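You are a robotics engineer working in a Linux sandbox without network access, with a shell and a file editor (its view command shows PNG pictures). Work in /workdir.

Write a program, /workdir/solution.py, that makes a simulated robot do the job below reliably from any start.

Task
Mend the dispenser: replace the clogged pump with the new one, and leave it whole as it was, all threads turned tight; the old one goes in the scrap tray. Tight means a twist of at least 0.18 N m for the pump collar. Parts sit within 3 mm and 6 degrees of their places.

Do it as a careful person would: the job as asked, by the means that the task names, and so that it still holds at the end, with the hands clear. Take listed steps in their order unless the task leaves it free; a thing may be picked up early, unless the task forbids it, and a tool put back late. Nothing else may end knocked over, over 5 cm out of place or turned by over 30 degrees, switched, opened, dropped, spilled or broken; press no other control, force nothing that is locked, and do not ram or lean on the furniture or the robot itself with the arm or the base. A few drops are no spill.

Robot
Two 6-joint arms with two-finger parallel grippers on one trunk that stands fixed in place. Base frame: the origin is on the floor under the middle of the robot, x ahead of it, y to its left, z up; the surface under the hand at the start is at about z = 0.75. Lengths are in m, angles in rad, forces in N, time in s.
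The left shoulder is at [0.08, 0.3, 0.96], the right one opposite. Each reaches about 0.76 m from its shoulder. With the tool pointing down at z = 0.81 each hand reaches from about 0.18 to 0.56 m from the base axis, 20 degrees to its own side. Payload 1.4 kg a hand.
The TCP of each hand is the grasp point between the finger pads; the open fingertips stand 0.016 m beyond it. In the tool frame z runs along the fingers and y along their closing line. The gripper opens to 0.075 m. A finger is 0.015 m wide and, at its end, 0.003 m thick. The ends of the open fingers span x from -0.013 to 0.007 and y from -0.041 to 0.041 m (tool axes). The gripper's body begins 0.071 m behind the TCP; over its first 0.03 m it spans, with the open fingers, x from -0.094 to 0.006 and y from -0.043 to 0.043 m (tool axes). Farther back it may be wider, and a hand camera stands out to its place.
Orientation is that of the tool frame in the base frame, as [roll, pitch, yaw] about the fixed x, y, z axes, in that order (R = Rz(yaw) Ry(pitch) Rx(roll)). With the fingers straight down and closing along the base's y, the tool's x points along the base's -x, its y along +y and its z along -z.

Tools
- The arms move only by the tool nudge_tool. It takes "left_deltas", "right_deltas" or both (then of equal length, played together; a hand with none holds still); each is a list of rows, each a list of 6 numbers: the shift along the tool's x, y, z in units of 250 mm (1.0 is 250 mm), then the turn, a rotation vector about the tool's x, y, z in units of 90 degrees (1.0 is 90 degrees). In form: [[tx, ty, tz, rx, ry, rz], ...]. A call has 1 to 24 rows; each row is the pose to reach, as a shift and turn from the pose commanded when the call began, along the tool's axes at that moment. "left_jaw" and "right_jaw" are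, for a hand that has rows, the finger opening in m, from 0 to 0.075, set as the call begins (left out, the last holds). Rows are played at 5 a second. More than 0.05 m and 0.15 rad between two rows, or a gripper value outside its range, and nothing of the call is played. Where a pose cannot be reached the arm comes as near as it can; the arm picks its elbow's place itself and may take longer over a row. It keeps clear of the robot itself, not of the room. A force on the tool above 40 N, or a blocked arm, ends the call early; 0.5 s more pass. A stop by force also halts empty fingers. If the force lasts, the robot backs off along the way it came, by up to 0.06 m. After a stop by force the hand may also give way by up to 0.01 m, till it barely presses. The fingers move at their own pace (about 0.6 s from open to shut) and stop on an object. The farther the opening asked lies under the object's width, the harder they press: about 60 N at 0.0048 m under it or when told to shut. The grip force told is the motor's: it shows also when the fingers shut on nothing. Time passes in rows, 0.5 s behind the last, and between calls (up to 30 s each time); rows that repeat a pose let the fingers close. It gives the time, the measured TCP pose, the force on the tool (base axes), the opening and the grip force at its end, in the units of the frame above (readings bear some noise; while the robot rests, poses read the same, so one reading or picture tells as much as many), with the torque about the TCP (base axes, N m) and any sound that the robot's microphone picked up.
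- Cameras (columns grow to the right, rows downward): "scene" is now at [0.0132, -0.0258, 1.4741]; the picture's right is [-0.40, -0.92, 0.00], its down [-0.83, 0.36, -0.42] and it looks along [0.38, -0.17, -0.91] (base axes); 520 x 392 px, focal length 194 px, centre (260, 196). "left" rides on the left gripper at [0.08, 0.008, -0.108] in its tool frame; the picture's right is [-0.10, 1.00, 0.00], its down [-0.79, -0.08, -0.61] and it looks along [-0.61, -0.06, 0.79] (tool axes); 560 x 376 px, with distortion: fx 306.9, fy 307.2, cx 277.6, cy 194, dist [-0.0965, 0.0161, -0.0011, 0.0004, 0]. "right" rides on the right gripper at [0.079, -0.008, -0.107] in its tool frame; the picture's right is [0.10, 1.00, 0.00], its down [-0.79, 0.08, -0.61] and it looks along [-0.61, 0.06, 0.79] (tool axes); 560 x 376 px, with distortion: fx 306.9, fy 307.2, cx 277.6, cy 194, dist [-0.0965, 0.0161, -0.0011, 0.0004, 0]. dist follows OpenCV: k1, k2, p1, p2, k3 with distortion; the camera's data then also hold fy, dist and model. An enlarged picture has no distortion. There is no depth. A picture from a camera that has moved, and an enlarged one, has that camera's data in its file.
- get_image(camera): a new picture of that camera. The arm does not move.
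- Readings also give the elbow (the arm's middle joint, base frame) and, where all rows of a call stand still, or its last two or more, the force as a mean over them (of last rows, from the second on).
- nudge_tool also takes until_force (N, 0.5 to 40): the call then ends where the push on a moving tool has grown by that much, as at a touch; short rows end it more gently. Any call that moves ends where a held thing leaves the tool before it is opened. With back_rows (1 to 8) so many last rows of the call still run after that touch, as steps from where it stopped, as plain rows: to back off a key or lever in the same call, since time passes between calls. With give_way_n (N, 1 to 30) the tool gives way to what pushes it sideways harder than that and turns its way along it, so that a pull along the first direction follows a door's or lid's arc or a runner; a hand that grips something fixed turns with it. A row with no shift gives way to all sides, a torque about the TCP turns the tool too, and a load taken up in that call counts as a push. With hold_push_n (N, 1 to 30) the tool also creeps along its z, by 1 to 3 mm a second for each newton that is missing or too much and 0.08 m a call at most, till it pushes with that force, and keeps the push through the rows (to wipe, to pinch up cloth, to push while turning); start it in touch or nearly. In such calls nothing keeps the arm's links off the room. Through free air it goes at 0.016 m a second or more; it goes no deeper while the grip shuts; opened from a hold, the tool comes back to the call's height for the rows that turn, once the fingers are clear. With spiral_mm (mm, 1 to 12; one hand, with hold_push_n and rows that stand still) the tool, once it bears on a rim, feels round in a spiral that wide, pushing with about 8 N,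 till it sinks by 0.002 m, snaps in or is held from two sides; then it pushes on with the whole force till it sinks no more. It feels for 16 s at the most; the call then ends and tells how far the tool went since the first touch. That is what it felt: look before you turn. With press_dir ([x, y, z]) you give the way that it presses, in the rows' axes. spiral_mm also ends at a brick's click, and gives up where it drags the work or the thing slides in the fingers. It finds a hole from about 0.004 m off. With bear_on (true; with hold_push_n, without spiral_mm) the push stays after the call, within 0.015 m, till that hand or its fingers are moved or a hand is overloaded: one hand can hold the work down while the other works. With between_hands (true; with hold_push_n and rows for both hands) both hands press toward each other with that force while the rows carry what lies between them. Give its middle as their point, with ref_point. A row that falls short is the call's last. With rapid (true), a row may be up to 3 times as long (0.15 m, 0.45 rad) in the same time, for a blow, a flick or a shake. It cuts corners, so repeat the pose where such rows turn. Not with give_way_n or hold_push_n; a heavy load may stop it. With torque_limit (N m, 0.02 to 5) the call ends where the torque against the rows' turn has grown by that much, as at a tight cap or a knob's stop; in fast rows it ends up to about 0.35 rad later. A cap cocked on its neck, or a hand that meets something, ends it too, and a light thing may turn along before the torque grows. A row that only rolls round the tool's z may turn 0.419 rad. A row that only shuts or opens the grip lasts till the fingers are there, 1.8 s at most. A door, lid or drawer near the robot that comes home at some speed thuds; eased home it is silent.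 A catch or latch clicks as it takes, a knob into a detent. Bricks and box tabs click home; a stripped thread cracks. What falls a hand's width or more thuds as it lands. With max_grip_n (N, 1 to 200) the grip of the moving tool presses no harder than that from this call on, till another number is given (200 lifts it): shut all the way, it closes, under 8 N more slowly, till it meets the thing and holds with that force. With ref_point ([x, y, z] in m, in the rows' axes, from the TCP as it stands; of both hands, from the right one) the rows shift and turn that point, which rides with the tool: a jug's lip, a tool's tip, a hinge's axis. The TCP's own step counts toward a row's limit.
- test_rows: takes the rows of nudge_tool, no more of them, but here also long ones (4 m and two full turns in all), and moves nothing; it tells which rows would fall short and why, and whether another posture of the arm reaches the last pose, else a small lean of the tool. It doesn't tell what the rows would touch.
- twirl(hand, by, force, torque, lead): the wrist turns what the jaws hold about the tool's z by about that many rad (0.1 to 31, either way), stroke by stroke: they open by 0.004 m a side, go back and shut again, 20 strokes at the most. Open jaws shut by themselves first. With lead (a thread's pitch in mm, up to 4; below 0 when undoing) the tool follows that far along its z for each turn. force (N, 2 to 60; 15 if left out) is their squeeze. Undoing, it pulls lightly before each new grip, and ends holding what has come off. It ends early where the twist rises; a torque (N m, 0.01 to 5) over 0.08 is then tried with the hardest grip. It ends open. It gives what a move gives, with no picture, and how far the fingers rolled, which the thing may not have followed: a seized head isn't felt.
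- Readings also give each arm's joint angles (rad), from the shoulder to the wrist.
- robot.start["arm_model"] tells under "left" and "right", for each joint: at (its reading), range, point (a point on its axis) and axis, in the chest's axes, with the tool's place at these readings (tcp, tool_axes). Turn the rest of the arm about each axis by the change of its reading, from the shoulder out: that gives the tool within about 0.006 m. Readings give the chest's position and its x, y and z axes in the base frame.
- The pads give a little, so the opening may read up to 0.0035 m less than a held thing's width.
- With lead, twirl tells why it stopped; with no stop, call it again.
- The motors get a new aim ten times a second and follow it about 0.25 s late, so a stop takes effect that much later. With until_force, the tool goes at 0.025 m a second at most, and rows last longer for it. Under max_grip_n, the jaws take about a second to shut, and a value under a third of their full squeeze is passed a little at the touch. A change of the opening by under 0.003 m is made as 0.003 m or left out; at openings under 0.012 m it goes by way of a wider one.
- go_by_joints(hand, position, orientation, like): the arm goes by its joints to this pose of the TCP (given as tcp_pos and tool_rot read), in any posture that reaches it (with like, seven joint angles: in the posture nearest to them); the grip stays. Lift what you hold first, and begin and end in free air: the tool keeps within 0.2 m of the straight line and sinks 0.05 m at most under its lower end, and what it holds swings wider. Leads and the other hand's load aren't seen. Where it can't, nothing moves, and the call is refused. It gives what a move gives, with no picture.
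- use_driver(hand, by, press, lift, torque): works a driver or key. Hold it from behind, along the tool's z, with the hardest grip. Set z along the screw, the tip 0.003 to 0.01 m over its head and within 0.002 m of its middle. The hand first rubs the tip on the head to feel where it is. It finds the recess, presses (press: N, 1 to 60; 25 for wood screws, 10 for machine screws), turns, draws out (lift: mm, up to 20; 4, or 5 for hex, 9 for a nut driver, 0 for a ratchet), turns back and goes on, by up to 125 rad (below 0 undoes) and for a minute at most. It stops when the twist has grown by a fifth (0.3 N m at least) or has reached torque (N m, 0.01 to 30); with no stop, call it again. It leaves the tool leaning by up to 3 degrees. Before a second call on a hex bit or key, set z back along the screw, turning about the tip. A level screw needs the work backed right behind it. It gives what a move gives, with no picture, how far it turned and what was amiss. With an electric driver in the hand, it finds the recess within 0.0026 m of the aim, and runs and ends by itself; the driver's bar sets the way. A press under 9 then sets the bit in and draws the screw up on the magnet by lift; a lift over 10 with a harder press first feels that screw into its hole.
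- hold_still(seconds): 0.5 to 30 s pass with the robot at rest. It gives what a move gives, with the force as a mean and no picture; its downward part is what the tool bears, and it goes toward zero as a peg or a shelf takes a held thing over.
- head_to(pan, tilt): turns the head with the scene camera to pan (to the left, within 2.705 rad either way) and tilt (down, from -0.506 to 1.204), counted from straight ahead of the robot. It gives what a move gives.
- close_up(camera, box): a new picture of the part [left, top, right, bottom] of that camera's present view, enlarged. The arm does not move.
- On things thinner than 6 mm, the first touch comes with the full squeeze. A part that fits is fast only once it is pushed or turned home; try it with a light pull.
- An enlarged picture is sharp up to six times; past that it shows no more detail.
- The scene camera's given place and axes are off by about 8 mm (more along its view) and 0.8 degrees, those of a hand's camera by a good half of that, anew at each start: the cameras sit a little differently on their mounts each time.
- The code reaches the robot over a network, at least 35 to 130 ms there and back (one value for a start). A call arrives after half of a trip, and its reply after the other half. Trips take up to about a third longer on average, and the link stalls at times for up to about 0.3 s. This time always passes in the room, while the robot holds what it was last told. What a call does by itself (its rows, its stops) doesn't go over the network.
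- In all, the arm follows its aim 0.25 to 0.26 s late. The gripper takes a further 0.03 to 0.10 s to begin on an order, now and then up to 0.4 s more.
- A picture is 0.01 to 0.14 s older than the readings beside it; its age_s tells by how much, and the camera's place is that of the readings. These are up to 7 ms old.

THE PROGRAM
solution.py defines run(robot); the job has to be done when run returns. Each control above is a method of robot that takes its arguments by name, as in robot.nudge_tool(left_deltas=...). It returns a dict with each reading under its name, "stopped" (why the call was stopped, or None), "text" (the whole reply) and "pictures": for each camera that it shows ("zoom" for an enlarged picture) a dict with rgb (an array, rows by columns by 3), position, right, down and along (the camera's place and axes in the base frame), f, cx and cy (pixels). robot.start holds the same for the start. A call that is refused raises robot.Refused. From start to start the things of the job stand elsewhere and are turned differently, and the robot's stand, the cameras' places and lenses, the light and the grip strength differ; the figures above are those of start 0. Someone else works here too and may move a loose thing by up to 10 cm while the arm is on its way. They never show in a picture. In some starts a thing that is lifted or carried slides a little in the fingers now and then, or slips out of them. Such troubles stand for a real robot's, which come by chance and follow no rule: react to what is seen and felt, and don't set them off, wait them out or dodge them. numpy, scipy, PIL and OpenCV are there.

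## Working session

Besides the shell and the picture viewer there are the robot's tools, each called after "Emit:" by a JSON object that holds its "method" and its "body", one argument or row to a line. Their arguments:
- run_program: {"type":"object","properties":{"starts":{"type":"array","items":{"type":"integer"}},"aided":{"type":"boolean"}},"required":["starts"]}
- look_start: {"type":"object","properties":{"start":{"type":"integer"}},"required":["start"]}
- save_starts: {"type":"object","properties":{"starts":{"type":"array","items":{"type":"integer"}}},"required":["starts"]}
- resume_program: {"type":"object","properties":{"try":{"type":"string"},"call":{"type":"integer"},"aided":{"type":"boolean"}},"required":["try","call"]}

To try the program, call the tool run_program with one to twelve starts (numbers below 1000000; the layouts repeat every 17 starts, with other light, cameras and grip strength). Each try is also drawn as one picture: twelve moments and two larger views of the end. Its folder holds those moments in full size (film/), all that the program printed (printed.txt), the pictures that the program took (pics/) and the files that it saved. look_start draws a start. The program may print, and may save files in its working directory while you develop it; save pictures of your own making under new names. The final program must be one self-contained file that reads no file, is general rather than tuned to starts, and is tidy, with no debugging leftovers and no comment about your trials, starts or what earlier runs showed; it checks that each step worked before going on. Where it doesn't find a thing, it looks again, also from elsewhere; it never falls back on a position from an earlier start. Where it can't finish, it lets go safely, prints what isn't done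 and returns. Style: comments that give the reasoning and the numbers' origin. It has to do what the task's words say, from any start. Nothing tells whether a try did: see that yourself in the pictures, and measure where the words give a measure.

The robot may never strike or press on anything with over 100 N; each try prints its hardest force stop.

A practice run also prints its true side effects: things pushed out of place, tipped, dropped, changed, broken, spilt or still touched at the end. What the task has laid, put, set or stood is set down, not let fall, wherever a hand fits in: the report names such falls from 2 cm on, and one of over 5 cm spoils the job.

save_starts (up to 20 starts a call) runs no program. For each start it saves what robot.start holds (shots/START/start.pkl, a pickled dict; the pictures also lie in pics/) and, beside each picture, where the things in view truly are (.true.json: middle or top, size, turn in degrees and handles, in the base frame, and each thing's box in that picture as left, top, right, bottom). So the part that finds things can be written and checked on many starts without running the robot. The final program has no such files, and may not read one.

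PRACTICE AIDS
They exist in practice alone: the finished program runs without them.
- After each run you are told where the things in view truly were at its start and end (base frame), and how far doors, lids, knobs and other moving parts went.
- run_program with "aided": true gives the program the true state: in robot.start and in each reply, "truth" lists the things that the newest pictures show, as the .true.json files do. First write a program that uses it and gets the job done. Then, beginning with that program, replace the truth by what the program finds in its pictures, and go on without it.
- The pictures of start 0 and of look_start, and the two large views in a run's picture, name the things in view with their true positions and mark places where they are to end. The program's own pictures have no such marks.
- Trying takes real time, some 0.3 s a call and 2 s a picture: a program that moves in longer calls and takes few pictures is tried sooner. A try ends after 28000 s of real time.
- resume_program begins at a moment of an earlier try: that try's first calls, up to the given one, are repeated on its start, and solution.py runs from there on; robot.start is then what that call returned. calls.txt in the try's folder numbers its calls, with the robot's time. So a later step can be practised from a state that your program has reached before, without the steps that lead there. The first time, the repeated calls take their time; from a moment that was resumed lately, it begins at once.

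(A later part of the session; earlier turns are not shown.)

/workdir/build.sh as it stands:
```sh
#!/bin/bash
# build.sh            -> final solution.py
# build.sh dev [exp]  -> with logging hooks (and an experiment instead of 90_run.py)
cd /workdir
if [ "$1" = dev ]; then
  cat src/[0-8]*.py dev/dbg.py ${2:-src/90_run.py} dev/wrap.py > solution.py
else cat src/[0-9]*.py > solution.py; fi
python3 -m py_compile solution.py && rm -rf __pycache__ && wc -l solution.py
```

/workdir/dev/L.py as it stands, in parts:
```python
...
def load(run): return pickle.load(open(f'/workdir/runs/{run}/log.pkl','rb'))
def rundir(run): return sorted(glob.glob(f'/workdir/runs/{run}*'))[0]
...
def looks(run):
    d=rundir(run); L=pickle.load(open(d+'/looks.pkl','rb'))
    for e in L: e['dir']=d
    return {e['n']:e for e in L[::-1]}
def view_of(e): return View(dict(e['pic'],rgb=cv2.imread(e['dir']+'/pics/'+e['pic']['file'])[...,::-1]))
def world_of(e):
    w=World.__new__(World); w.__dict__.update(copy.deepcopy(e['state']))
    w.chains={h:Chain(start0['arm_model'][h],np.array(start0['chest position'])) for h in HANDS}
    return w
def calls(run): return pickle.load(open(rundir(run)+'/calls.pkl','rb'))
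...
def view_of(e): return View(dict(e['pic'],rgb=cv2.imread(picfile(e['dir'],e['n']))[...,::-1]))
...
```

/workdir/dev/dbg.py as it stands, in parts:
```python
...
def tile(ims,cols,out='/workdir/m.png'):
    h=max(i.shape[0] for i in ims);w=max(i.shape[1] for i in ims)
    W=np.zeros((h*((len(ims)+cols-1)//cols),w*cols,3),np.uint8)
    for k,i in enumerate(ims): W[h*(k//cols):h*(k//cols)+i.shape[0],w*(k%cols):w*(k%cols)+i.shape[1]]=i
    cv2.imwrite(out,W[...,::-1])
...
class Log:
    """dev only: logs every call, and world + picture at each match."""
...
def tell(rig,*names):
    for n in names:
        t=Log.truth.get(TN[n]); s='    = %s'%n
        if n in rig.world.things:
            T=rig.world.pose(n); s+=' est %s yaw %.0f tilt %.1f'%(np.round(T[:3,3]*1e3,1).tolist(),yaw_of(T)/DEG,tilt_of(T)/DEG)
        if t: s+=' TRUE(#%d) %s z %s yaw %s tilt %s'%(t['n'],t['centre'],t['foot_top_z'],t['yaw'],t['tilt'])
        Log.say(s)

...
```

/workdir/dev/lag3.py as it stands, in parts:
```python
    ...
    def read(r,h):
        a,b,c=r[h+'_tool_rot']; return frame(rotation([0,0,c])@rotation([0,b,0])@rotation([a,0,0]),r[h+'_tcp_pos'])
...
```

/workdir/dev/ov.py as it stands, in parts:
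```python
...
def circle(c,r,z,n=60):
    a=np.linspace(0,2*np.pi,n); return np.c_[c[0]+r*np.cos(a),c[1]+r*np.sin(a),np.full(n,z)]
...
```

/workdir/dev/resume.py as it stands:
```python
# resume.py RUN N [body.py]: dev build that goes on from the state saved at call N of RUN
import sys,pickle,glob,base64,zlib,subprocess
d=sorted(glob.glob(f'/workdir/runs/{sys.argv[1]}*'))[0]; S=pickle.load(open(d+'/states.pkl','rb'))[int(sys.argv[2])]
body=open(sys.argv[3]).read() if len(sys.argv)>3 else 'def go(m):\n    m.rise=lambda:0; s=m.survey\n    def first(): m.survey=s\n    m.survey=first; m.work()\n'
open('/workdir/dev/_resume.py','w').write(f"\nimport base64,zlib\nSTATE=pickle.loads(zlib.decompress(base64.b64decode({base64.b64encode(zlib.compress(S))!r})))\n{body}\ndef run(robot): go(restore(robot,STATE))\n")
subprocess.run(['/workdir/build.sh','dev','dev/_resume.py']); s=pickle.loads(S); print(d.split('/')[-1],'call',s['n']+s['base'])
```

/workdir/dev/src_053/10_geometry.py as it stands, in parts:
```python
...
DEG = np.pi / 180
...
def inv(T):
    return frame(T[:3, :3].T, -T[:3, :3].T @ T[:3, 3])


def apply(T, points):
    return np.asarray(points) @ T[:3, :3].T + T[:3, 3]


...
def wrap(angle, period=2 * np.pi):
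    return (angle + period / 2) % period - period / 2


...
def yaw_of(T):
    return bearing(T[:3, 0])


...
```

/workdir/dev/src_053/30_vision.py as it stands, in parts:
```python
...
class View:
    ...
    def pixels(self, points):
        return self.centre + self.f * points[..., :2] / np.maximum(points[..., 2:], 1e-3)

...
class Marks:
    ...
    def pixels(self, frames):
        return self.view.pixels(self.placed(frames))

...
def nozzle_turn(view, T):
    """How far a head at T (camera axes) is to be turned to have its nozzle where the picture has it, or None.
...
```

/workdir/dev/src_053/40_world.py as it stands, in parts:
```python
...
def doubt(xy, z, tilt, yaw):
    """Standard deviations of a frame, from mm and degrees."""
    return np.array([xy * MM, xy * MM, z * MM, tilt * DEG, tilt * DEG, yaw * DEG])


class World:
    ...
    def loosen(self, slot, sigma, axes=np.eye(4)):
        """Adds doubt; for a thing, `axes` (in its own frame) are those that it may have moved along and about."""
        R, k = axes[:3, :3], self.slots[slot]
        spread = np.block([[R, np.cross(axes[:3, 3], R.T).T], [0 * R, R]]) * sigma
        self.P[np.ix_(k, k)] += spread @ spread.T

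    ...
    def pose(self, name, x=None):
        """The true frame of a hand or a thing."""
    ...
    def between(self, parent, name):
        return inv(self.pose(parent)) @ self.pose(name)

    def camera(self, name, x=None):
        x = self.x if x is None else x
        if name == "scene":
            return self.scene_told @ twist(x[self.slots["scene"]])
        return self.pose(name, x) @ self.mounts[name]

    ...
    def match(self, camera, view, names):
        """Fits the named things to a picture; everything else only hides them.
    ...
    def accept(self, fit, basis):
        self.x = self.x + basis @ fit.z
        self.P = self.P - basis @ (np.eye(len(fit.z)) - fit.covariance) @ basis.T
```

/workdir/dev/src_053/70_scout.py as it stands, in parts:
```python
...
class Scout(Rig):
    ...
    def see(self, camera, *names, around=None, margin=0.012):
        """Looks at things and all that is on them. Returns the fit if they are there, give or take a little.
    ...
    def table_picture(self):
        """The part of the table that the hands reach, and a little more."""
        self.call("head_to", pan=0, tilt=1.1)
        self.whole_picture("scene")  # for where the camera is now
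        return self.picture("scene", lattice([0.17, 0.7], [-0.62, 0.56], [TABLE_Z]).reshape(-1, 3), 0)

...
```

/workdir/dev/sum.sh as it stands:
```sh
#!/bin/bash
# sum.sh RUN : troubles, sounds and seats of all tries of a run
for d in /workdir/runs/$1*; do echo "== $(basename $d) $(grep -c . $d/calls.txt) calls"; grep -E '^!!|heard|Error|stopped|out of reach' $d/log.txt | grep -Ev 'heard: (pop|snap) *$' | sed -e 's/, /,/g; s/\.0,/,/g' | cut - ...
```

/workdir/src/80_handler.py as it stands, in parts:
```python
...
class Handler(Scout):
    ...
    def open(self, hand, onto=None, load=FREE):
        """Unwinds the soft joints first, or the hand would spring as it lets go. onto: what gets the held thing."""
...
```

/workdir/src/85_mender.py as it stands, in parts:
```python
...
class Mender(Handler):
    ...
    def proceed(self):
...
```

```bash
cd /workdir; dev/sum.sh 054; for s in 115 113; do echo == $s; sed -n '/>> aim_nozzle/,/>> put_on cover/p' runs/054_start$s/log.txt | grep -v "^ #.*nudge" | cut -c1-170 | awk '!/look/ || $1!=p {print} {p=$1}'; done
```

```text
== 054_start106 797 calls
!! TROUBLE the cover is not where it was [('fit',1741),('put_on',2218),('fetch',2172),('pick',2130),('take',1554),('must_see',1316)]
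== 054_start107 741 calls
== 054_start108 723 calls
== 054_start109 723 calls
== 054_start110 843 calls
!! TROUBLE something is in the right hand's way [('take_off',1958),('steady',1887),('take_bottle',1850),('take',1564),('settle',1217)]
!! TROUBLE something is in the right hand's way [('fit',1741),('put_on',2216),('steady',1887),('take_bottle',1850),('take',1564),('settle',1217)]
== 054_start111 712 calls
== 054_start112 750 calls
== 054_start113 902 calls
!! TROUBLE the head does not sit right [('fit',1749)]
== 054_start114 753 calls
== 054_start115 785 calls
== 115
>> aim_nozzle  @645 t819
>> find_nozzle  @645 t819
 #646 look left x1.5 z2 2 bottle 0.92/42 collar 0.74/22 head 0.91/51 new pump 1.00/1
 #647 look left x2.7 z2 1 bottle 0.79/30 collar 0.81/42 head 0.92/96 new pump 0.75/1
    = head est [382.1, 164.8, 893.8] yaw -144 tilt 0.2
    = bottle est [381.4, 164.9, 750.0] yaw 37 tilt 0.1
 #649 look left x2.0 z2 0 bottle 0.89/49 collar 0.80/32 head 0.88/66 new pump 1.00/1
 #651 look left x2.9 z2 1 bottle 0.77/28 collar 0.78/42 head 0.90/103 new pump 0.80/2
 #656 look left x2.9 z2 1 bottle 0.75/18 collar 0.71/36 head 0.94/122 new pump 0.67/2
>> find_nozzle  @662 t834
 #663 look left x1.5 z2 1 bottle 0.93/43 collar 0.76/23 head 0.88/49 new pump 1.00/1
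 #664 look left x2.7 z2 0 bottle 0.82/32 collar 0.81/42 head 0.91/97 new pump 0.67/0
    = head est [381.9, 164.7, 893.7] yaw -146 tilt 0.2
    = bottle est [381.4, 164.8, 750.0] yaw 37 tilt 0.1
 #666 look left x2.0 z2 0 bottle 0.90/50 collar 0.79/32 head 0.88/66 new pump 1.00/1
 #668 look left x2.9 z2 2 bottle 0.78/30 collar 0.79/44 head 0.93/106 new pump 0.60/0
 #673 look left x2.9 z2 2 bottle 0.65/14 collar 0.71/35 head 0.92/122 new pump 0.78/3
>> find_nozzle  @681 t849
 #682 look left x1.5 z2 2 bottle 0.89/41 collar 0.81/26 head 0.85/49 new pump 1.00/1
 #683 look left x2.7 z2 1 bottle 0.81/33 collar 0.83/44 head 0.90/96 new pump 1.00/2
    = head est [382.1, 164.6, 893.6] yaw -143 tilt 0.3
    = bottle est [381.4, 164.9, 750.0] yaw 37 tilt 0.1
>> sits_right head @683 t849
 #684 look left x1.9 z2 0 bottle 0.89/45 collar 0.81/30 head 0.87/60 new pump 0.75/1
 #685 look left x1.9 z2 4 bottle 0.90/45 collar 0.80/30 head 0.87/60 new pump 1.00/1
 #686 look right x1.7 z2 0 bottle 0.52/8 collar 0.98/16 head 1.00/16 new pump 0.00/0
 #687 look right x1.7 z2 0 bottle 0.52/9 collar 0.96/16 head 0.64/8 new pump 0.00/0
    = head est [382.0, 164.7, 893.6] yaw -143 tilt 0.3
SEATED head [-0.17  0.61  0.6   0.28  0.17 -0.26]
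>> put_on cover @687 t849
== 113
>> aim_nozzle  @610 t769
>> find_nozzle  @610 t769
 #611 look left x1.4 z2 2 bottle 0.78/20 collar 0.79/24 head 0.90/49 new pump 1.00/1
 #612 look left x2.7 z2 1 bottle 0.70/16 collar 0.54/23 head 0.91/90 new pump 1.00/2
    = head est [370.4, 156.4, 893.0] yaw -64 tilt 0.1
    = bottle est [370.2, 156.4, 750.0] yaw 34 tilt 0.1
 #614 look left x2.0 z2 1 bottle 0.58/20 collar 0.75/31 head 0.91/64 new pump 1.00/1
 #616 look left x2.9 z2 2 bottle 0.63/14 collar 0.59/26 head 0.90/95 new pump 0.67/0
 #622 look left x3.0 z2 1 bottle 0.37/2 collar 0.49/16 head 0.92/120 new pump 0.43/0
>> find_nozzle  @631 t789
 #632 look left x1.5 z2 6 bottle 0.82/21 collar 0.88/30 head 0.89/50 new pump 0.00/0
 #633 look left x2.7 z2 2 bottle 0.70/16 collar 0.84/47 head 0.93/93 new pump 0.50/0
    = head est [371.0, 156.0, 892.9] yaw -58 tilt 0.1
    = bottle est [370.1, 156.6, 750.0] yaw 35 tilt 0.1
 #635 look left x2.0 z2 1 bottle 0.79/30 collar 0.87/38 head 0.90/68 new pump 0.33/0
 #637 look left x2.9 z2 1 bottle 0.65/25 collar 0.81/50 head 0.88/95 new pump 0.00/0
 #645 look left x3.0 z2 1 bottle 0.67/19 collar 0.79/49 head 0.89/121 new pump 1.00/0
>> find_nozzle  @652 t808
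 #653 look left x1.5 z2 0 bottle 0.86/34 collar 0.82/24 head 0.77/39 new pump 0.00/0
 #654 look left x2.7 z2 0 bottle 0.75/41 collar 0.76/40 head 0.83/77 new pump 0.00/0
 #656 look left x1.7 z2 1 bottle 0.86/26 collar 0.94/35 head 0.88/48 new pump 0.50/0
 #657 look left x2.9 z2 0 bottle 0.57/14 collar 0.86/53 head 0.91/85 new pump 0.67/1
    = head est [371.3, 156.4, 893.6] yaw -54 tilt 0.4
    = bottle est [370.3, 157.0, 750.0] yaw 36 tilt 0.1
>> sits_right head @657 t814
 #658 look left x1.9 z2 0 bottle 0.90/30 collar 0.85/34 head 0.85/51 new pump 1.00/1
 #659 look left x1.9 z2 3 bottle 0.88/29 collar 0.85/33 head 0.63/30 new pump 1.00/1
 #660 look right x1.7 z2 0 bottle 0.56/11 collar 0.98/16 head 1.00/17 new pump 0.00/0
 #661 look right x1.7 z2 0 bottle 0.58/12 collar 0.94/16 head 0.04/-4 new pump 0.00/0
    = head est [370.8, 156.2, 893.6] yaw -55 tilt 0.4
>> withdraw  @661 t814
!! TROUBLE the head does not sit right [('fit', 1749)]
>> survey  @670 t837
 #673 t840 head_ l  {'pan': 0, 'tilt': 1.1} p [261.1, 417.0, 998.2] F [0.1, 0.2, -0.6] Mz -0.05 w 40.3 g 0 
 #676 look scene x4.0 z2 10 scrap 0.79/110 old pump 0.78/42
 #677 look scene x4.0 z2 1 spares 0.87/49
 #678 look scene x3.9 z2 1 bottle 0.63/26 collar 0.87/21 head 0.87/36 new pump 0.50/0
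 #679 look scene x4.0 z2 0 cover 0.43/0
    = bottle est [370.1, 159.1, 750.0] yaw 36 tilt 0.1
    = spares est [486.9, 394.1, 750.0] yaw -7 tilt 0.0
    = scrap est [404.6, -303.1, 750.0] yaw 63 tilt 0.0
>> put_on head @679 t840
>> steady  @679 t840
 #682 look right x1.2 z2 1 bottle 0.81/46 collar 0.98/17 head 0.93/24 new pump 0.93/7
 #684 look right x1.2 z2 0 bottle 0.98/67 collar 0.95/13 head 1.00/25 new pump 0.83/3
 #686 look right x1.4 z2 0 bottle 0.89/79 collar 0.82/11 head 0.92/8 new pump 0.50/0
 #691 look right x1.2 z2 1 bottle 0.85/70 collar 0.94/10 head 1.00/9 new pump 0.00/0
 #697 look right x1.0 z2 1 bottle 0.89/46 collar 0.86/8 head 1.00/9 new pump 0.00/0
    = bottle est [367.6, 159.3, 750.0] yaw 37 tilt 0.0
>> fetch head @697 t867
>> find_nozzle  @697 t867
 #699 look left x1.7 z2 2 bottle 0.81/30 collar 0.87/32 head 0.84/49 new pump 0.33/0
 #700 look left x2.9 z2 1 bottle 0.88/30 collar 0.52/26 head 0.79/75 new pump 0.60/1
    = head est [369.2, 158.4, 893.5] yaw -56 tilt 0.3
    = bottle est [368.3, 158.8, 750.0] yaw 37 tilt 0.0
 #702 look left x2.0 z2 1 bottle 0.67/31 collar 0.76/32 head 0.84/58 new pump 0.50/0
 #704 look left x2.9 z2 3 bottle 0.80/21 collar 0.56/22 head 0.92/100 new pump 0.43/0
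 #709 look left x2.9 z2 1 bottle 0.86/16 collar 0.48/15 head 0.87/110 new pump 0.33/0
 #713 look left x3.0 z2 0 head 0.87/75
>> way_on head @713 t884
 #715 look left x2.9 z2 0 head 0.87/75
 #718 look right x2.2 z2 3 head 0.71/7 bottle 0.42/7 collar 0.72/12 new pump 0.91/11
 #719 look left x1.2 z2 0 head 0.85/30 bottle 0.89/25 collar 0.94/33 new pump 0.95/9
 #724 look right x2.2 z2 0 head 0.95/10 bottle 0.46/9 collar 0.61/9 new pump 0.91/12
 #725 look left x1.2 z2 0 head 0.86/29 bottle 0.87/23 collar 0.93/32 new pump 0.95/9
LOWER -0.7
 #734 look right x1.7 z2 1 head 0.92/7 bottle 0.68/15 collar 0.96/16 new pump 0.00/0
SEATED head [ 0.52 -0.1  -0.15 -0.39  0.5   0.  ]
>> aim_nozzle  @739 t907
>> find_nozzle  @739 t907
 #740 look left x1.5 z2 2 bottle 0.87/27 collar 0.85/27 head 0.86/48 new pump 0.00/0
 #741 look left x2.7 z2 1 bottle 0.82/25 collar 0.73/38 head 0.93/92 new pump 0.00/0
    = head est [369.4, 158.4, 893.0] yaw -55 tilt 0.0
    = bottle est [369.3, 158.3, 749.9] yaw 37 tilt 0.0
 #743 look left x2.0 z2 0 bottle 0.87/31 collar 0.89/38 head 0.89/65 new pump 0.50/0
 #745 look left x2.9 z2 1 bottle 0.71/34 collar 0.83/51 head 0.83/82 new pump 0.00/0
 #750 look left x2.9 z2 2 bottle 0.74/23 collar 0.79/49 head 0.88/116 new pump 1.00/0
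>> find_nozzle  @756 t924
 #757 look left x1.5 z2 2 bottle 0.76/29 collar 0.84/25 head 0.83/43 new pump 0.00/0
 #758 look left x2.7 z2 2 bottle 0.77/41 collar 0.74/38 head 0.78/71 new pump 0.00/0
    = head est [369.8, 158.1, 893.3] yaw -56 tilt 0.2
    = bottle est [369.2, 158.5, 749.9] yaw 38 tilt 0.1
 #760 look left x2.0 z2 1 bottle 0.85/34 collar 0.86/37 head 0.83/58 new pump 0.50/0
 #762 look left x2.9 z2 2 bottle 0.73/33 collar 0.80/50 head 0.73/67 new pump 0.00/0
 #767 look left x2.9 z2 0 bottle 0.77/24 collar 0.78/49 head 0.79/103 new pump 1.00/0
>> find_nozzle  @773 t939
 #774 look left x1.5 z2 0 bottle 0.83/32 collar 0.88/27 head 0.78/40 new pump 0.00/0
 #775 look left x2.7 z2 0 bottle 0.79/44 collar 0.81/43 head 0.79/71 new pump 0.00/0
    = head est [369.9, 157.9, 893.5] yaw -51 tilt 0.4
    = bottle est [369.0, 158.5, 749.9] yaw 37 tilt 0.1
 #777 look left x2.0 z2 0 bottle 0.90/35 collar 0.90/38 head 0.91/63 new pump 0.33/0
 #779 look left x2.9 z2 2 bottle 0.80/21 collar 0.81/45 head 0.91/98 new pump 1.00/4
 #784 look left x2.9 z2 1 bottle 0.56/7 collar 0.81/39 head 0.88/111 new pump 0.91/4
>> find_nozzle  @792 t958
 #793 look left x1.5 z2 3 bottle 0.85/27 collar 0.81/26 head 0.87/49 new pump 0.33/0
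 #794 look left x2.7 z2 2 bottle 0.83/25 collar 0.80/43 head 0.93/91 new pump 0.50/0
    = head est [369.8, 158.3, 893.5] yaw -52 tilt 0.5
    = bottle est [369.1, 158.4, 749.9] yaw 37 tilt 0.1
>> sits_right head @794 t958
 #795 look left x1.7 z2 0 bottle 0.88/31 collar 0.91/34 head 0.86/53 new pump 0.50/0
 #796 look left x1.7 z2 4 bottle 0.89/32 collar 0.89/33 head 0.84/51 new pump 0.50/0
 #797 look right x1.7 z2 0 bottle 0.80/19 collar 0.98/16 head 0.87/13 new pump 0.00/0
 #798 look right x1.7 z2 0 bottle 0.73/16 collar 0.94/15 head 0.48/5 new pump 0.00/0
    = head est [369.7, 158.2, 893.5] yaw -52 tilt 0.5
SEATED head [ 0.54  0.32  0.56 -0.21  0.38  1.85]
>> put_on cover @798 t958
```

```bash
cd /workdir/dev; cat show2.py; cat > /tmp/c.py <<'E'
from L import *
Log.say=lambda *a:0
ims=[]
for run,n,true in (('054_start115',683,-5),('054_start113',794,4),('054_start113',758,None)):
    L=looks(run); e=L[n]; w=world_of(e); v=view_of(e)
    fit,b=w.match('left',v,e['names']); w.accept(fit,b)
    T=inv(w.camera('left'))@w.pose('head')
    t=nozzle_turn(v,T); print(run,n,wrap(yaw_of(w.between('bottle','head')),np.pi/2)/DEG,t/DEG)
    im=cv2.resize(v.rgb,None,fx=3,fy=3,interpolation=cv2.INTER_CUBIC)
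    im=(255*(im/255.)**.55).astype(np.uint8)
    for u,g in zip(fit.where,fit.good): cv2.circle(im,tuple(int(round(x)) for x in (u+.5)*3-.5),1,(0,255,0) if g else (255,0,255),-1)
    c=((v.pixels(apply(T,np.array([[0,0,.011]])))[0])*3).astype(int)
    ims.append(im[max(c[1]-420,0):c[1]+230,max(c[0]-280,0):c[0]+280])
tile(ims,3)
E
PYTHONPATH=.:$PYTHONPATH python3 /tmp/c.py; grep -n '"head"' -A4 ../src/20_shapes.py | head -30
```

```text
from L import *
# show2.py COLS RUN:n ... : best of all logged hypotheses at those looks
ims=[]
for a in sys.argv[2:]:
    run,n=a.split(':'); d=rundir(run); E=[dict(e,dir=d) for e in pickle.load(open(d+'/looks.pkl','rb')) if e['n']==int(n)]
    if not E: ims.append(cv2.imread(picfile(d,int(n)))[...,::-1].copy()); continue
    v=view_of(E[0]); fits=[world_of(e).match(e['camera'],v,e['names'])[0] for e in E]; fit=max(fits,key=lambda f:f.score)
    print(a,[(round(f.score),round(float(f.found),2)) for f in fits if f.score>-1e9])
    ims.append(drawfit(v,fit,'%s z2 %.0f '%(n,fit.z@fit.z)+shares(fit)))
sc=float(__import__('os').environ.get('SC',.8)); tile([cv2.resize(i,None,fx=sc,fy=sc,interpolation=cv2.INTER_AREA) for i in ims],int(sys.argv[1]))
054_start115 683 0.21389394746223916 -0.5656602839648827
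054_start113 794 2.381109888531982 -0.5827425200981081
054_start113 758 -1.1455283855984462 -2.1802571808594333
113:    "head": [lathe((-0.4, 11.1), (20.4, 11.1), (22, 9.7), creases=[2]), NOZZLE],
114-    # Body, and the rims of its two holes.
115-    "collar": [lathe((0, 19), (19.5, 19), (21, 18.2), creases=[2], weight=0.6),
116-               *(lathe((z - 0.1, r), (z + 0.1, r), weight=0.6, clear=True) for z, r in ((21, 8), (0, 14.6)))],
117-    "old pump": PUMP,
--
125:SEAT = {"old pump": 0.021, "new pump": 0.021, "collar": 0.107, "head": 0.143, "cover": 0.095}
126-SPARE_SEAT = 0.008
127-SCRAP_FLOOR = 0.004
128-PUMP_LYING = 83.6 * DEG  # from upright, when it lies on its flange and the end of its tube
129-PUMP_ON_RIM = 100 * DEG  # with its tube over a tray's rim
--
178:        rolls = (HEAD_ROLL, np.pi - HEAD_ROLL) if lying and name == "head" else (0,)
179:        for heading in range(0, 360, 15 if "pump" in name else 30) if lying or name == "head" else (0,):
180-            yield from (spin(heading * DEG) @ tip(tilt) @ spin(roll) for roll in rolls)
```

View /workdir/m.png

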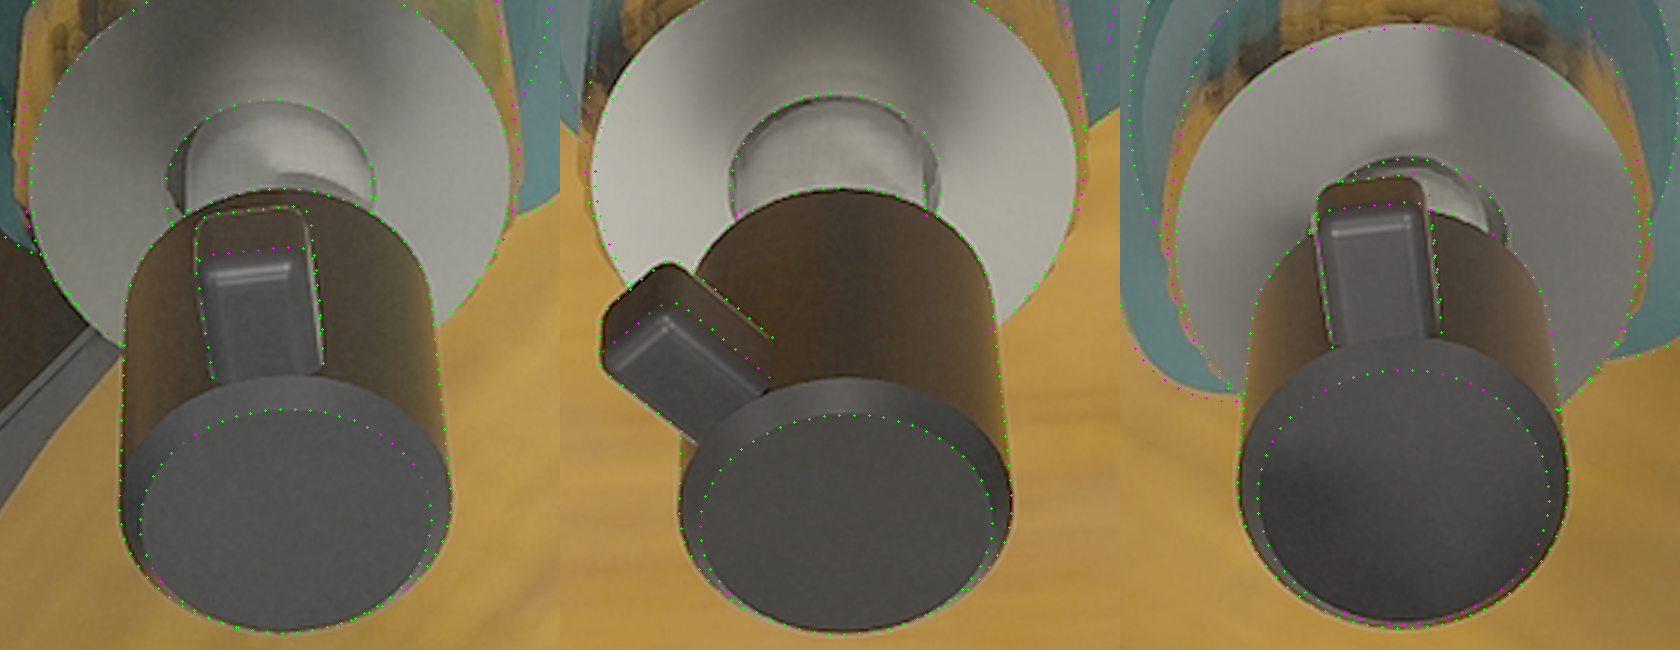

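```bash
cd /workdir/dev; cat > /tmp/c.py <<'E'
from L import *
import re
Log.say=lambda *a:0
for run,n0 in (('054_start115',682),('054_start113',793)):
    L=looks(run); print(run,re.findall(r'>> (put_on cover|way_on cover|sits_right cover|carry_bottle|set_down)\s*@(\d+)',open(rundir(run)+'/log.txt').read())[-5:])
    for n in sorted(L):
        e=L[n]
        if n<n0 or 'head' not in e['names'] or e['camera']=='scene': continue
        w=world_of(e); v=view_of(e)
        w.loosen('bottle',doubt(0,0,0,4)); w.loosen('head',doubt(0,0,0,6)); w.loosen(e['camera']+' rest',doubt(.5,.5,.1,.1))
        fit,b=w.match(e['camera'],v,e['names']); w.accept(fit,b); k=w.slots['head'][5]
        print(n,e['camera'],'rel %.1f sd %.1f'%(wrap(yaw_of(w.between('bottle','head')),np.pi/2)/DEG,np.sqrt(w.P[k,k])/DEG),'b %.1f'%(yaw_of(w.pose('bottle'))/DEG),'gains',int(fit.gain['bottle']),int(fit.gain['head']))
E
PYTHONPATH=.:$PYTHONPATH python3 /tmp/c.py
```

```text
054_start115 [('carry_bottle', '18'), ('put_on cover', '687'), ('way_on cover', '704'), ('sits_right cover', '733'), ('carry_bottle', '744')]
682 left rel -0.4 sd 1.4 b 37.5 gains 41 49
683 left rel 1.0 sd 0.8 b 36.9 gains 35 96
684 left rel 0.2 sd 1.0 b 37.4 gains 45 63
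685 left rel 0.1 sd 1.0 b 37.5 gains 43 62
686 right rel 0.4 sd 2.8 b 36.7 gains 10 16
687 right rel 1.5 sd 3.2 b 36.8 gains 10 10
709 right rel 0.5 sd 2.8 b 38.5 gains 9 13
710 left rel -0.3 sd 1.5 b 39.2 gains 32 45
712 right rel 0.7 sd 2.6 b 38.2 gains 12 15
713 left rel -0.1 sd 1.5 b 39.1 gains 27 43
715 right rel 0.6 sd 2.9 b 38.6 gains 9 12
716 left rel 0.3 sd 2.1 b 38.4 gains 21 33
718 right rel -0.7 sd 3.4 b 40.9 gains 12 10
719 left rel 0.1 sd 2.1 b 38.6 gains 19 32
726 right rel -0.2 sd 3.1 b 38.7 gains 8 9
734 left rel 0.7 sd 1.9 b 38.4 gains 18 32
735 left rel 0.5 sd 2.0 b 38.4 gains 17 31
736 right rel -0.3 sd 2.5 b 39.0 gains 8 14
737 right rel 0.3 sd 2.6 b 39.1 gains 7 14
747 left rel 0.0 sd 5.9 b 37.4 gains 45 21
749 left rel 1.8 sd 4.1 b 37.9 gains 63 25
751 left rel 0.2 sd 6.0 b 37.9 gains 82 6
756 left rel 0.2 sd 6.0 b 37.9 gains 81 1
760 left rel 0.1 sd 6.0 b 37.8 gains 51 0
762 left rel 0.1 sd 6.0 b 17.3 gains 52 0
780 left rel 0.0 sd 6.0 b 17.0 gains 66 1
783 left rel -1.3 sd 4.2 b 16.9 gains 47 21
054_start113 [('carry_bottle', '19'), ('put_on cover', '798'), ('way_on cover', '814'), ('sits_right cover', '848'), ('carry_bottle', '859')]
793 left rel 1.8 sd 1.8 b 36.8 gains 28 49
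794 left rel 2.5 sd 0.8 b 36.5 gains 25 91
795 left rel 2.2 sd 1.4 b 36.6 gains 31 53
796 left rel 2.3 sd 1.5 b 36.9 gains 32 52
797 right rel 1.9 sd 6.0 b 36.6 gains 18 14
798 right rel 1.9 sd 6.1 b 36.2 gains 16 5
818 right rel -0.2 sd 5.9 b 36.1 gains 18 8
819 left rel 0.4 sd 1.6 b 39.4 gains 27 45
822 right rel -0.3 sd 5.9 b 36.2 gains 16 7
823 left rel 1.2 sd 1.5 b 38.5 gains 31 46
828 right rel 0.0 sd 5.9 b 37.0 gains 16 7
829 left rel 0.8 sd 2.0 b 39.1 gains 18 36
831 right rel 0.1 sd 6.0 b 37.0 gains 18 8
832 left rel 1.2 sd 2.1 b 38.8 gains 21 35
841 right rel 0.1 sd 6.0 b 36.6 gains 20 5
849 left rel 0.3 sd 1.7 b 39.5 gains 15 35
850 left rel 1.0 sd 1.8 b 38.7 gains 20 35
851 right rel -0.1 sd 6.0 b 37.2 gains 20 9
852 right rel -0.1 sd 6.0 b 37.3 gains 21 8
862 left rel -0.1 sd 4.8 b 37.2 gains 37 17
864 left rel 2.1 sd 2.9 b 37.2 gains 57 19
866 left rel 0.1 sd 6.0 b 37.2 gains 84 4
871 left rel -0.1 sd 6.0 b 36.4 gains 82 6
877 left rel 0.0 sd 6.0 b 36.8 gains 56 3
879 left rel 0.0 sd 6.0 b 39.9 gains 62 2
897 left rel 0.1 sd 6.0 b 39.4 gains 74 0
900 left rel 0.4 sd 5.7 b 40.1 gains 62 2
```

```bash
cd /workdir/dev; sed -n '/>> way_on cover/,$p' ../runs/054_start115/log.txt | grep -v look | cut -c1-190 | sed -n '1,75p'; cat > /tmp/c.py <<'E'
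from L import *
Log.say=lambda *a:0
ims=[]
for run,n in (('054_start115',735),('054_start115',749),('054_start115',783)):
    L=looks(run); e=L[n]; w=world_of(e); v=view_of(e)
    fit,b=w.match('left',v,e['names']); w.accept(fit,b)
    T=inv(w.camera('left'))@w.pose('head')
    im=cv2.resize(v.rgb,None,fx=5,fy=5,interpolation=cv2.INTER_CUBIC)
    im=(255*(im/255.)**.7).astype(np.uint8)
    for u,g in zip(fit.where,fit.good): cv2.circle(im,tuple(int(round(x)) for x in (u+.5)*5-.5),1,(0,255,0) if g else (255,0,255),-1)
    c=((v.pixels(apply(T,np.array([[0,0,.011]])))[0])*5).astype(int)
    ims.append(im[max(c[1]-280,0):c[1]+200,max(c[0]-240,0):c[0]+240])
tile(ims,3)
E
PYTHONPATH=.:$PYTHONPATH python3 /tmp/c.py
```

```text
>> way_on cover @704 t869
 #705 t874 nudge l 17x[-39.0, -175.5, -168.7, 4.8, -1.0, 17.5]  p [377.8, 165.4, 1005.0] F [-0.6, 0.1, -1.3] Mz 0.01 w 51.7 g 26 
 #707 t875 nudge l 1x[-4.6, 0.2, 1.0, -0.5, -0.2, -0.0]  p [382.8, 165.0, 1005.1] F [-3.9, 2.5, -4.0] Mz -0.01 w 51.7 g 26 
 #708 t876 nudge l 1x[1.6, -0.1, 4.0, 0.1, -0.0, -0.1]  p [383.7, 166.2, 1001.5] F [3.1, -1.1, 1.6] Mz 0.03 w 51.7 g 27 
 #711 t879 nudge l 1x[0.4, -0.3, 4.5, 0.2, 0.6, 0.0]  p [384.2, 166.0, 996.7] F [-4.3, 0.6, -2.9] Mz 0.04 w 51.7 g 26 
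 #714 t883 nudge l 10x[13.5, -2.5, 57.3, 0.3, 0.1, 0.1]  p [384.8, 166.0, 939.2] F [-0.5, -0.8, 0.9] Mz 0.01 w 51.7 g 27 
 #717 t885 nudge l 1x[2.2, -0.3, 5.2, 0.0, 0.3, -0.2]  p [384.0, 166.0, 932.8] F [0.0, -0.1, 0.5] Mz -0.03 w 51.7 g 26 
 #720 t888 nudge l 1x[0.8, -0.5, 3.9, 0.2, -0.2, 0.1]  p [383.4, 165.9, 928.8] F [-0.4, -0.1, -0.4] Mz -0.01 w 51.7 g 26 
 #721 t889 nudge l 1x[0.5, -0.4, 3.9, -0.0, -0.2, 0.1]  p [384.5, 164.0, 925.4] F [-1.8, 0.7, -0.8] Mz -0.01 w 51.7 g 26 
 #722 t890 nudge l 2x[1.8, 1.5, 3.8, -0.1, 0.3, -0.3]  p [383.7, 165.9, 920.6] F [1.1, -0.1, -0.3] Mz 0.01 w 51.7 g 26 
 #723 t890 nudge l 2x[0.8, -0.3, 3.9, -0.1, 0.2, 0.2]  p [383.9, 165.6, 917.5] F [-0.7, -0.5, 0.4] Mz 0.01 w 51.7 g 26 
 #724 t891 nudge l 1x[1.0, -0.2, 3.8, -0.0, -0.3, 0.2]  p [383.9, 165.8, 916.8] F [1.2, -0.3, 3.6] Mz 0.0 w 51.7 g 26 
 #725 t892 nudge l 2x[1.0, -0.3, 3.9, -0.1, 0.1, -0.2]  p [383.5, 165.8, 916.6] F [0.8, -0.6, 6.5] Mz -0.04 w 51.7 g 26 
LOWER 0.3
 #727 t894 nudge l 1x[23.1, 3.3, 14.3, -1.1, 5.6, 0.5]  p [382.1, 164.3, 915.6] F [-1.7, 2.0, 10.8] Mz -0.04 w 51.7 g 27 
 #728 t895 nudge l 1x[7.5, 1.0, 8.7, -0.5, 1.9, 0.1]  p [381.6, 164.4, 914.7] F [-1.2, 1.2, 16.2] Mz 0.02 w 51.7 g 26 
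 #729 t896 nudge l 1x[7.4, 1.0, 8.5, -0.5, 1.9, 0.1]  p [380.9, 164.8, 913.5] F [2.2, -0.5, 20.0] Mz -0.02 w 51.7 g 26 heard: snap
 #730 t898 nudge l 8x[-27.2, -4.9, -37.1, 2.3, -8.3, -0.5]  p [382.1, 164.9, 915.4] F [0.3, -0.6, 3.8] Mz 0.0 w 51.7 g 26 
 #731 t899 nudge l 1x[0.0, 0.0, 0.0, 0.0, 0.0, 0.0] {'left_jaw': 0.066} p [381.3, 164.4, 912.5] F [0.5, 0.0, -0.1] Mz -0.03 w 65.7 g 0 
SEATED cover [-1.43 -0.68 -0.86 -0.22 -0.14 -0.  ]
 #733 t901 nudge l 7x[-4.1, 0.4, -43.0, 0.1, -0.9, -0.1]  p [373.2, 166.6, 948.5] F [-0.3, 0.2, -0.7] Mz 0.02 w 65.7 g 0 
>> sits_right cover @733 t901
    = cover est [383.2, 166.1, 845.0] yaw 13 tilt 0.1
SEATED cover [  0.02   0.01   0.     0.     0.   -26.23]
 #738 t908 nudge l 15x[129.5, 249.9, -71.6, -12.1, -11.0, -31.4]  p [259.1, 418.7, 999.0] F [0.2, 0.1, 0.4] Mz 0.03 w 65.7 g 0 
>> release  @738 t908
 #739 t910 nudge r 8x[-47.4, 3.7, 3.9, 0.1, -7.8, 2.7]  p [364.5, 151.1, 825.9] F [0.1, -0.2, -0.1] Mz -0.02 w 57.4 g 34 
 #740 t911 nudge r 1x[0.0, 0.0, 0.0, 0.0, 0.0, 0.0] {'right_jaw': 0.075} p [364.4, 151.1, 825.8] F [-1.1, -0.3, -0.6] Mz -0.02 w 75.0 g 0 
 #742 t913 nudge r 6x[0.7, 0.6, -39.2, 0.0, -0.2, 0.1]  p [335.1, 125.1, 831.3] F [1.0, 0.1, -0.6] Mz 0.02 w 75.0 g 0 
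 #743 t919 nudge r 24x[-112.9, -330.8, -421.9, 51.0, 44.0, 40.9]  p [267.6, -361.1, 1037.7] F [-2.3, 2.1, -2.5] Mz -0.06 w 75.0 g 0 
 #744 t921 nudge r 6x[5.1, -57.2, 41.5, 3.0, 5.6, 6.9]  p [261.5, -420.1, 1000.2] F [0.3, -0.6, -0.1] Mz -0.01 w 75.0 g 0 
>> carry_bottle  @744 t921
 #745 t928 nudge l 24x[117.7, -311.5, 29.1, -3.7, -20.6, -8.2] {'left_jaw': 0.075} p [317.2, 112.1, 903.0] F [0.4, -1.2, 0.6] Mz -0.03 w 74.6 g 0 
 #746 t929 nudge l 1x[0.0, 0.0, 0.0, 0.0, 0.0, 0.0] {'left_jaw': 0.075} p [317.0, 112.1, 902.9] F [0.7, -0.5, 0.2] Mz -0.02 w 74.6 g 0 
 #748 t931 nudge l 6x[22.1, -1.0, 53.7, -0.3, -24.1, 0.6] {'left_jaw': 0.075} p [337.9, 130.3, 849.1] F [-0.2, -0.3, 0.8] Mz 0.03 w 74.6 g 0 
 #750 t932 nudge l 2x[0.3, 0.5, 14.7, -0.1, -0.5, 0.0]  p [347.8, 138.1, 840.1] F [-0.2, -2.0, -0.9] Mz 0.07 w 74.6 g 0 
 #752 t934 nudge l 1x[-3.0, 1.1, 3.0, 0.2, -0.0, -0.5]  p [351.6, 140.9, 841.0] F [0.0, -3.3, -1.9] Mz 0.01 w 74.6 g 0 
 #753 t935 nudge l 2x[0.1, 0.4, 7.3, -0.1, -0.0, 0.0]  p [356.0, 144.3, 838.3] F [-0.4, -3.8, -0.9] Mz -0.02 w 74.6 g 0 
 #754 t936 nudge l 3x[-0.2, 0.6, 11.2, -0.4, 0.1, -0.0]  p [364.5, 151.6, 837.3] F [0.1, -1.3, 0.7] Mz 0.04 w 74.6 g 0 
 #755 t937 nudge l 3x[3.2, -0.0, 10.3, -0.1, 0.3, 0.1]  p [373.4, 155.3, 833.1] F [-0.5, -0.4, 0.9] Mz -0.01 w 74.6 g 0 
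 #757 t938 nudge l 1x[2.4, 3.4, -0.8, -0.2, 0.4, 0.5]  p [370.6, 156.7, 830.0] F [0.3, 0.6, -0.1] Mz 0.01 w 74.6 g 0 
 #758 t940 nudge l 1x[0.0, 0.0, 0.0, 0.0, 0.0, 0.0] {'max_grip_n': 40, 'left_jaw': 0.0} p [369.6, 156.8, 829.4] F [-0.5, 0.0, 0.8] Mz -0.01 w 57.8 g 36 
 #759 t942 nudge l 7x[-36.7, -4.3, -8.5, 0.4, -3.7, -2.2]  p [367.9, 157.9, 847.7] F [-0.6, -0.9, -4.2] Mz 0.03 w 57.8 g 36 
>> set_down left @760 t942
 #761 t945 nudge l 12x[-18.5, -133.1, 14.7, 17.5, 0.9, 2.8]  p [463.3, 66.3, 858.9] F [-1.1, 0.1, -3.5] Mz 0.01 w 57.8 g 36 
 #763 t946 nudge l 1x[3.6, 0.3, 3.1, -0.1, 0.3, 0.7]  p [465.2, 68.2, 853.2] F [-2.0, 2.9, -3.5] Mz 0.07 w 57.8 g 37 
 #764 t947 nudge l 2x[3.9, -1.0, 1.1, 0.1, 0.2, -0.1]  p [464.9, 67.5, 849.5] F [-0.5, 0.3, -3.7] Mz -0.02 w 57.8 g 36 
 #765 t948 nudge l 2x[3.7, -0.4, 1.6, 0.1, 0.1, -0.4]  p [466.0, 66.7, 846.3] F [-1.3, -1.9, -3.0] Mz -0.02 w 57.8 g 36 
 #766 t949 nudge l 2x[3.9, 0.8, 0.9, 0.1, 0.0, 0.1]  p [466.3, 66.1, 844.0] F [1.5, -2.7, -4.6] Mz 0.06 w 57.8 g 36 
 #767 t950 nudge l 2x[3.9, 1.4, 0.8, -0.3, 0.0, 0.2]  p [465.9, 66.7, 840.0] F [1.0, -3.1, -3.7] Mz 0.01 w 57.8 g 36 
 #768 t951 nudge l 2x[3.9, 0.7, 1.0, -0.2, 0.1, 0.1]  p [464.5, 66.5, 835.4] F [-1.1, 3.8, -2.6] Mz -0.05 w 57.8 g 36 
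 #769 t952 nudge l 2x[3.5, 0.5, 2.3, -0.1, -0.0, 0.2]  p [464.7, 67.7, 831.1] F [-2.1, 2.2, -2.2] Mz 0.0 w 57.8 g 36 
 #770 t953 nudge l 2x[3.7, -0.6, 1.6, 0.2, -0.2, -0.0]  p [466.9, 67.0, 830.6] F [-1.0, 1.1, -2.0] Mz 0.01 w 57.8 g 36 
 #771 t954 nudge l 2x[4.2, 0.7, -0.1, 0.1, 0.1, 0.3]  p [468.7, 66.0, 830.7] F [-2.2, 3.8, -2.2] Mz 0.02 w 57.8 g 36 
 #772 t955 nudge l 2x[4.5, 2.2, -1.3, -0.1, 0.8, 0.6]  p [468.5, 65.9, 831.0] F [0.1, -1.4, -1.6] Mz -0.01 w 57.8 g 36 
 #773 t956 nudge l 2x[4.5, 2.2, -1.0, 0.1, 0.8, 1.0]  p [467.5, 64.8, 830.7] F [0.7, 0.3, -0.6] Mz -0.06 w 57.8 g 36 
 #774 t957 nudge l 2x[4.2, 2.8, 0.3, -0.2, 0.8, 0.9]  p [467.7, 65.6, 830.5] F [0.6, 0.4, -1.4] Mz -0.03 w 57.8 g 36 
 #775 t958 nudge l 2x[4.3, 2.0, -0.0, 0.0, 0.8, 1.0]  p [468.2, 66.1, 830.3] F [0.2, 1.4, -0.3] Mz 0.01 w 57.8 g 36 
 #776 t959 nudge l 2x[4.6, 1.7, -0.6, -0.0, 0.5, 0.9]  p [467.6, 65.5, 830.0] F [1.8, -1.3, 0.9] Mz -0.03 w 57.8 g 36 
 #777 t960 nudge l 2x[4.4, 2.0, 0.1, -0.1, 0.4, 0.7]  p [467.2, 66.0, 829.9] F [-0.1, -1.8, 3.4] Mz 0.03 w 57.8 g 36 
LOWER 0.8
 #778 t961 nudge l 2x[-11.2, -7.6, -1.6, 0.7, -1.5, -2.5]  p [466.7, 64.6, 830.4] F [0.3, 0.1, 1.5] Mz -0.05 w 57.8 g 36 
 #779 t962 nudge l 1x[0.0, 0.0, 0.0, 0.0, 0.0, 0.0] {'left_jaw': 0.075} p [467.4, 65.4, 830.5] F [-0.4, 0.3, -0.5] Mz 0.02 w 74.8 g 0 
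 #782 t965 nudge l 6x[-1.5, -0.3, -39.9, 0.1, -0.2, -0.0]  p [431.9, 52.8, 841.3] F [0.6, -0.3, -1.3] Mz -0.03 w 74.8 g 0 
 #784 t971 nudge l 23x[-118.1, 412.3, -86.6, -8.5, 45.1, -5.1]  p [259.9, 420.5, 996.2] F [-0.3, -0.2, -1.3] Mz -0.01 w 74.8 g 0 
    = bottle est [481.8, 68.1, 750.0] yaw 17 tilt 0.0
 #785 t971 nudge r 1x[-0.1, 0.0, 0.1, -0.0, -0.0, -0.0]  p [260.4, -420.4, 999.9] F [0.8, 0.0, 0.7] Mz -0.05 w 75.0 g 0 
```

View /workdir/m.png

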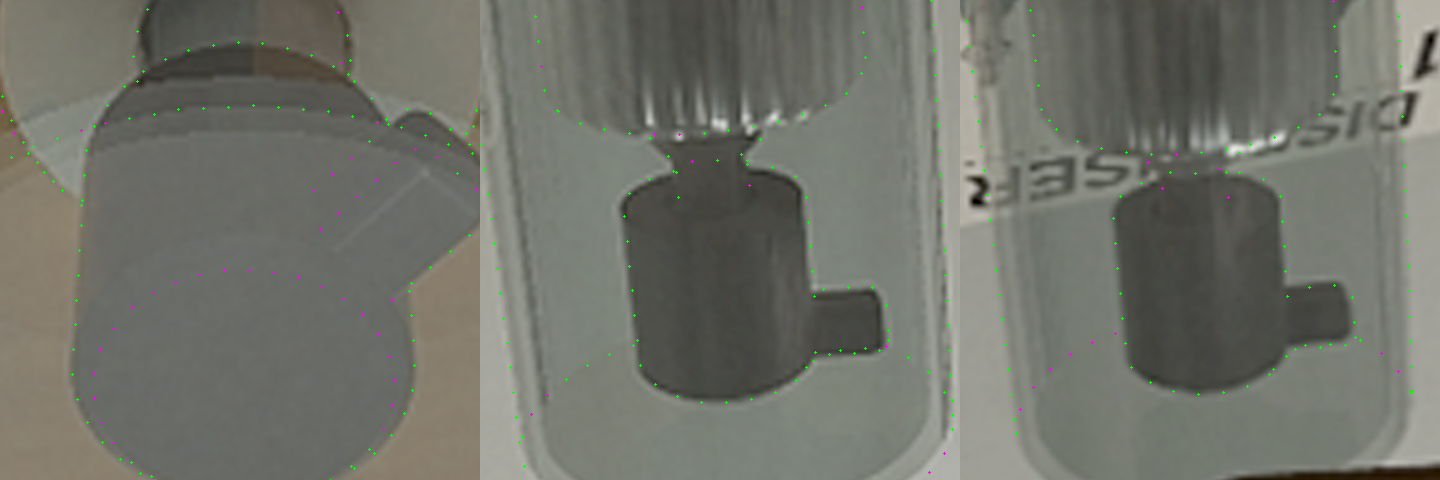

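```bash
cd /workdir; cat > /tmp/body.py <<'E'
def go(m):
    m.see('left','bottle'); tell(m,'head','bottle')
    m.proceed(); m.table_picture(); tell(m,'head','bottle')
E
python3 dev/resume.py 054_start115 687 /tmp/body.py
```

```text
2453 solution.py
054_start115 call 687
```

Emit:
{"method": "resume_program", "body": {
  "try": "054_start115",
  "call": 687,
  "aided": true
}}

```text
start 115: the program ran to its end; ended at 977 s after 112 calls; force stops 0; side effects: none; picture: runs/055_start115/film.png
truly, at the start (base frame, m): hand wash dispenser middle [0.489, 0.082, 0.81], turned -160.0 degrees; new pump middle [0.491, 0.288, 0.826], turned -67.0 degrees; pump head middle [0.488, 0.086, 0.904], turned -160.0 degrees; pump collar middle [0.489, 0.082, 0.867], turned -160.0 degrees; dust cover middle [0.489, 0.082, 0.884], turned -160.0 degrees; clogged pump middle [0.489, 0.082, 0.839], turned -160.0 degrees; disp scrap top [0.371, -0.328, 0.754], turned -84.0 degrees; scrap tray middle [0.371, -0.328, 0.759], turned -84.0 degrees; green spares tray middle [0.491, 0.288, 0.793], turned -67.0 degrees; crumpled wet wipe middle [0.644, -0.276, 0.762], its own corners [[0.578, -0.237, 0.778], [0.61, -0.313, 0.753], [0.68, -0.33, 0.77], [0.669, -0.233, 0.753]], 54% lying open; fresh wet wipe middle [0.69, -0.391, 0.76], its own corners [[0.614, -0.372, 0.76], [0.615, -0.41, 0.76], [0.765, -0.41, 0.76], [0.764, -0.372, 0.76]], 65% lying open; pack of wet wipes middle [0.69, -0.392, 0.759]; plastic basket middle [0.723, -0.343, 0.788], turned -90.0 degrees; folded wet wipe middle [0.758, -0.27, 0.755], its own corners [[0.725, -0.232, 0.753], [0.724, -0.232, 0.753], [0.725, -0.233, 0.754], [0.726, -0.232, 0.754]], 27% lying open; leaflet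 middle [0.709, 0.031, 0.883], turned -91.0 degrees
truly, at the end (base frame, m): hand wash dispenser middle [0.486, 0.074, 0.81], turned -162.0 degrees; new pump middle [0.487, 0.074, 0.839], turned -100.0 degrees; pump head middle [0.486, 0.078, 0.904], turned -161.0 degrees; pump collar middle [0.486, 0.074, 0.867], turned -162.0 degrees; dust cover middle [0.486, 0.074, 0.884], turned 149.0 degrees; clogged pump middle [0.372, -0.326, 0.764], turned 22.0 degrees; disp scrap top [0.371, -0.328, 0.754], turned -84.0 degrees; scrap tray middle [0.371, -0.328, 0.759], turned -84.0 degrees; green spares tray middle [0.49, 0.288, 0.793], turned -67.0 degrees
```

```bash
cd /workdir/dev; cat > /tmp/seq.py <<'E'
from L import *
import re
for run in sys.argv[1:]:
  for d in sorted(glob.glob(f'/workdir/runs/{run}*')):
    C=pickle.load(open(d+'/calls.pkl','rb')); seq=[]
    for i,c in enumerate(C,1):
        T={t['name']:t for t in c[2].get('truth') or []}
        if 'pump head' in T and 'hand wash dispenser' in T:
            r=(round(T['pump head']['yaw']),round(T['hand wash dispenser']['yaw']))
            if not seq or seq[-1][1]!=r: seq.append((i,r))
    print(d[-14:],re.findall(r'>> (put_on cover|way_on cover|sits_right cover|release|carry_bottle|set_down)\s*@(\d+)',open(d+'/log.txt').read())[-5:],[(i,a-b,b) for i,(a,b) in seq][-30:])
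E
PYTHONPATH=.:$PYTHONPATH python3 /tmp/seq.py 055; grep -n "snap\|LOWER\|SEATED" ../runs/055*/log.txt | cut -c1-200
```

```text
s/055_start115 [('put_on cover', '1'), ('way_on cover', '16'), ('sits_right cover', '53'), ('release', '58'), ('carry_bottle', '64')] [(1, 1, -142), (84, 1, -162), (86, 2, -163), (87, 1, -162), (96, 2, -162), (101, 1, -162)]
56:LOWER 0.0
60: #49 t898 nudge l 1x[7.4, -1.1, 8.4, 0.3, 1.9, 0.0]  p [380.2, 164.9, 911.6] F [0.0, 0.2, 21.4] Mz 0.02 w 51.9 g 27 heard: snap
63:SEATED cover [-0.87 -0.06 -1.08 -0.24 -0.11 -0.  ]
77:SEATED cover [  0.01  -0.     0.    -0.    -0.   -46.38]
124:LOWER 0.6
```

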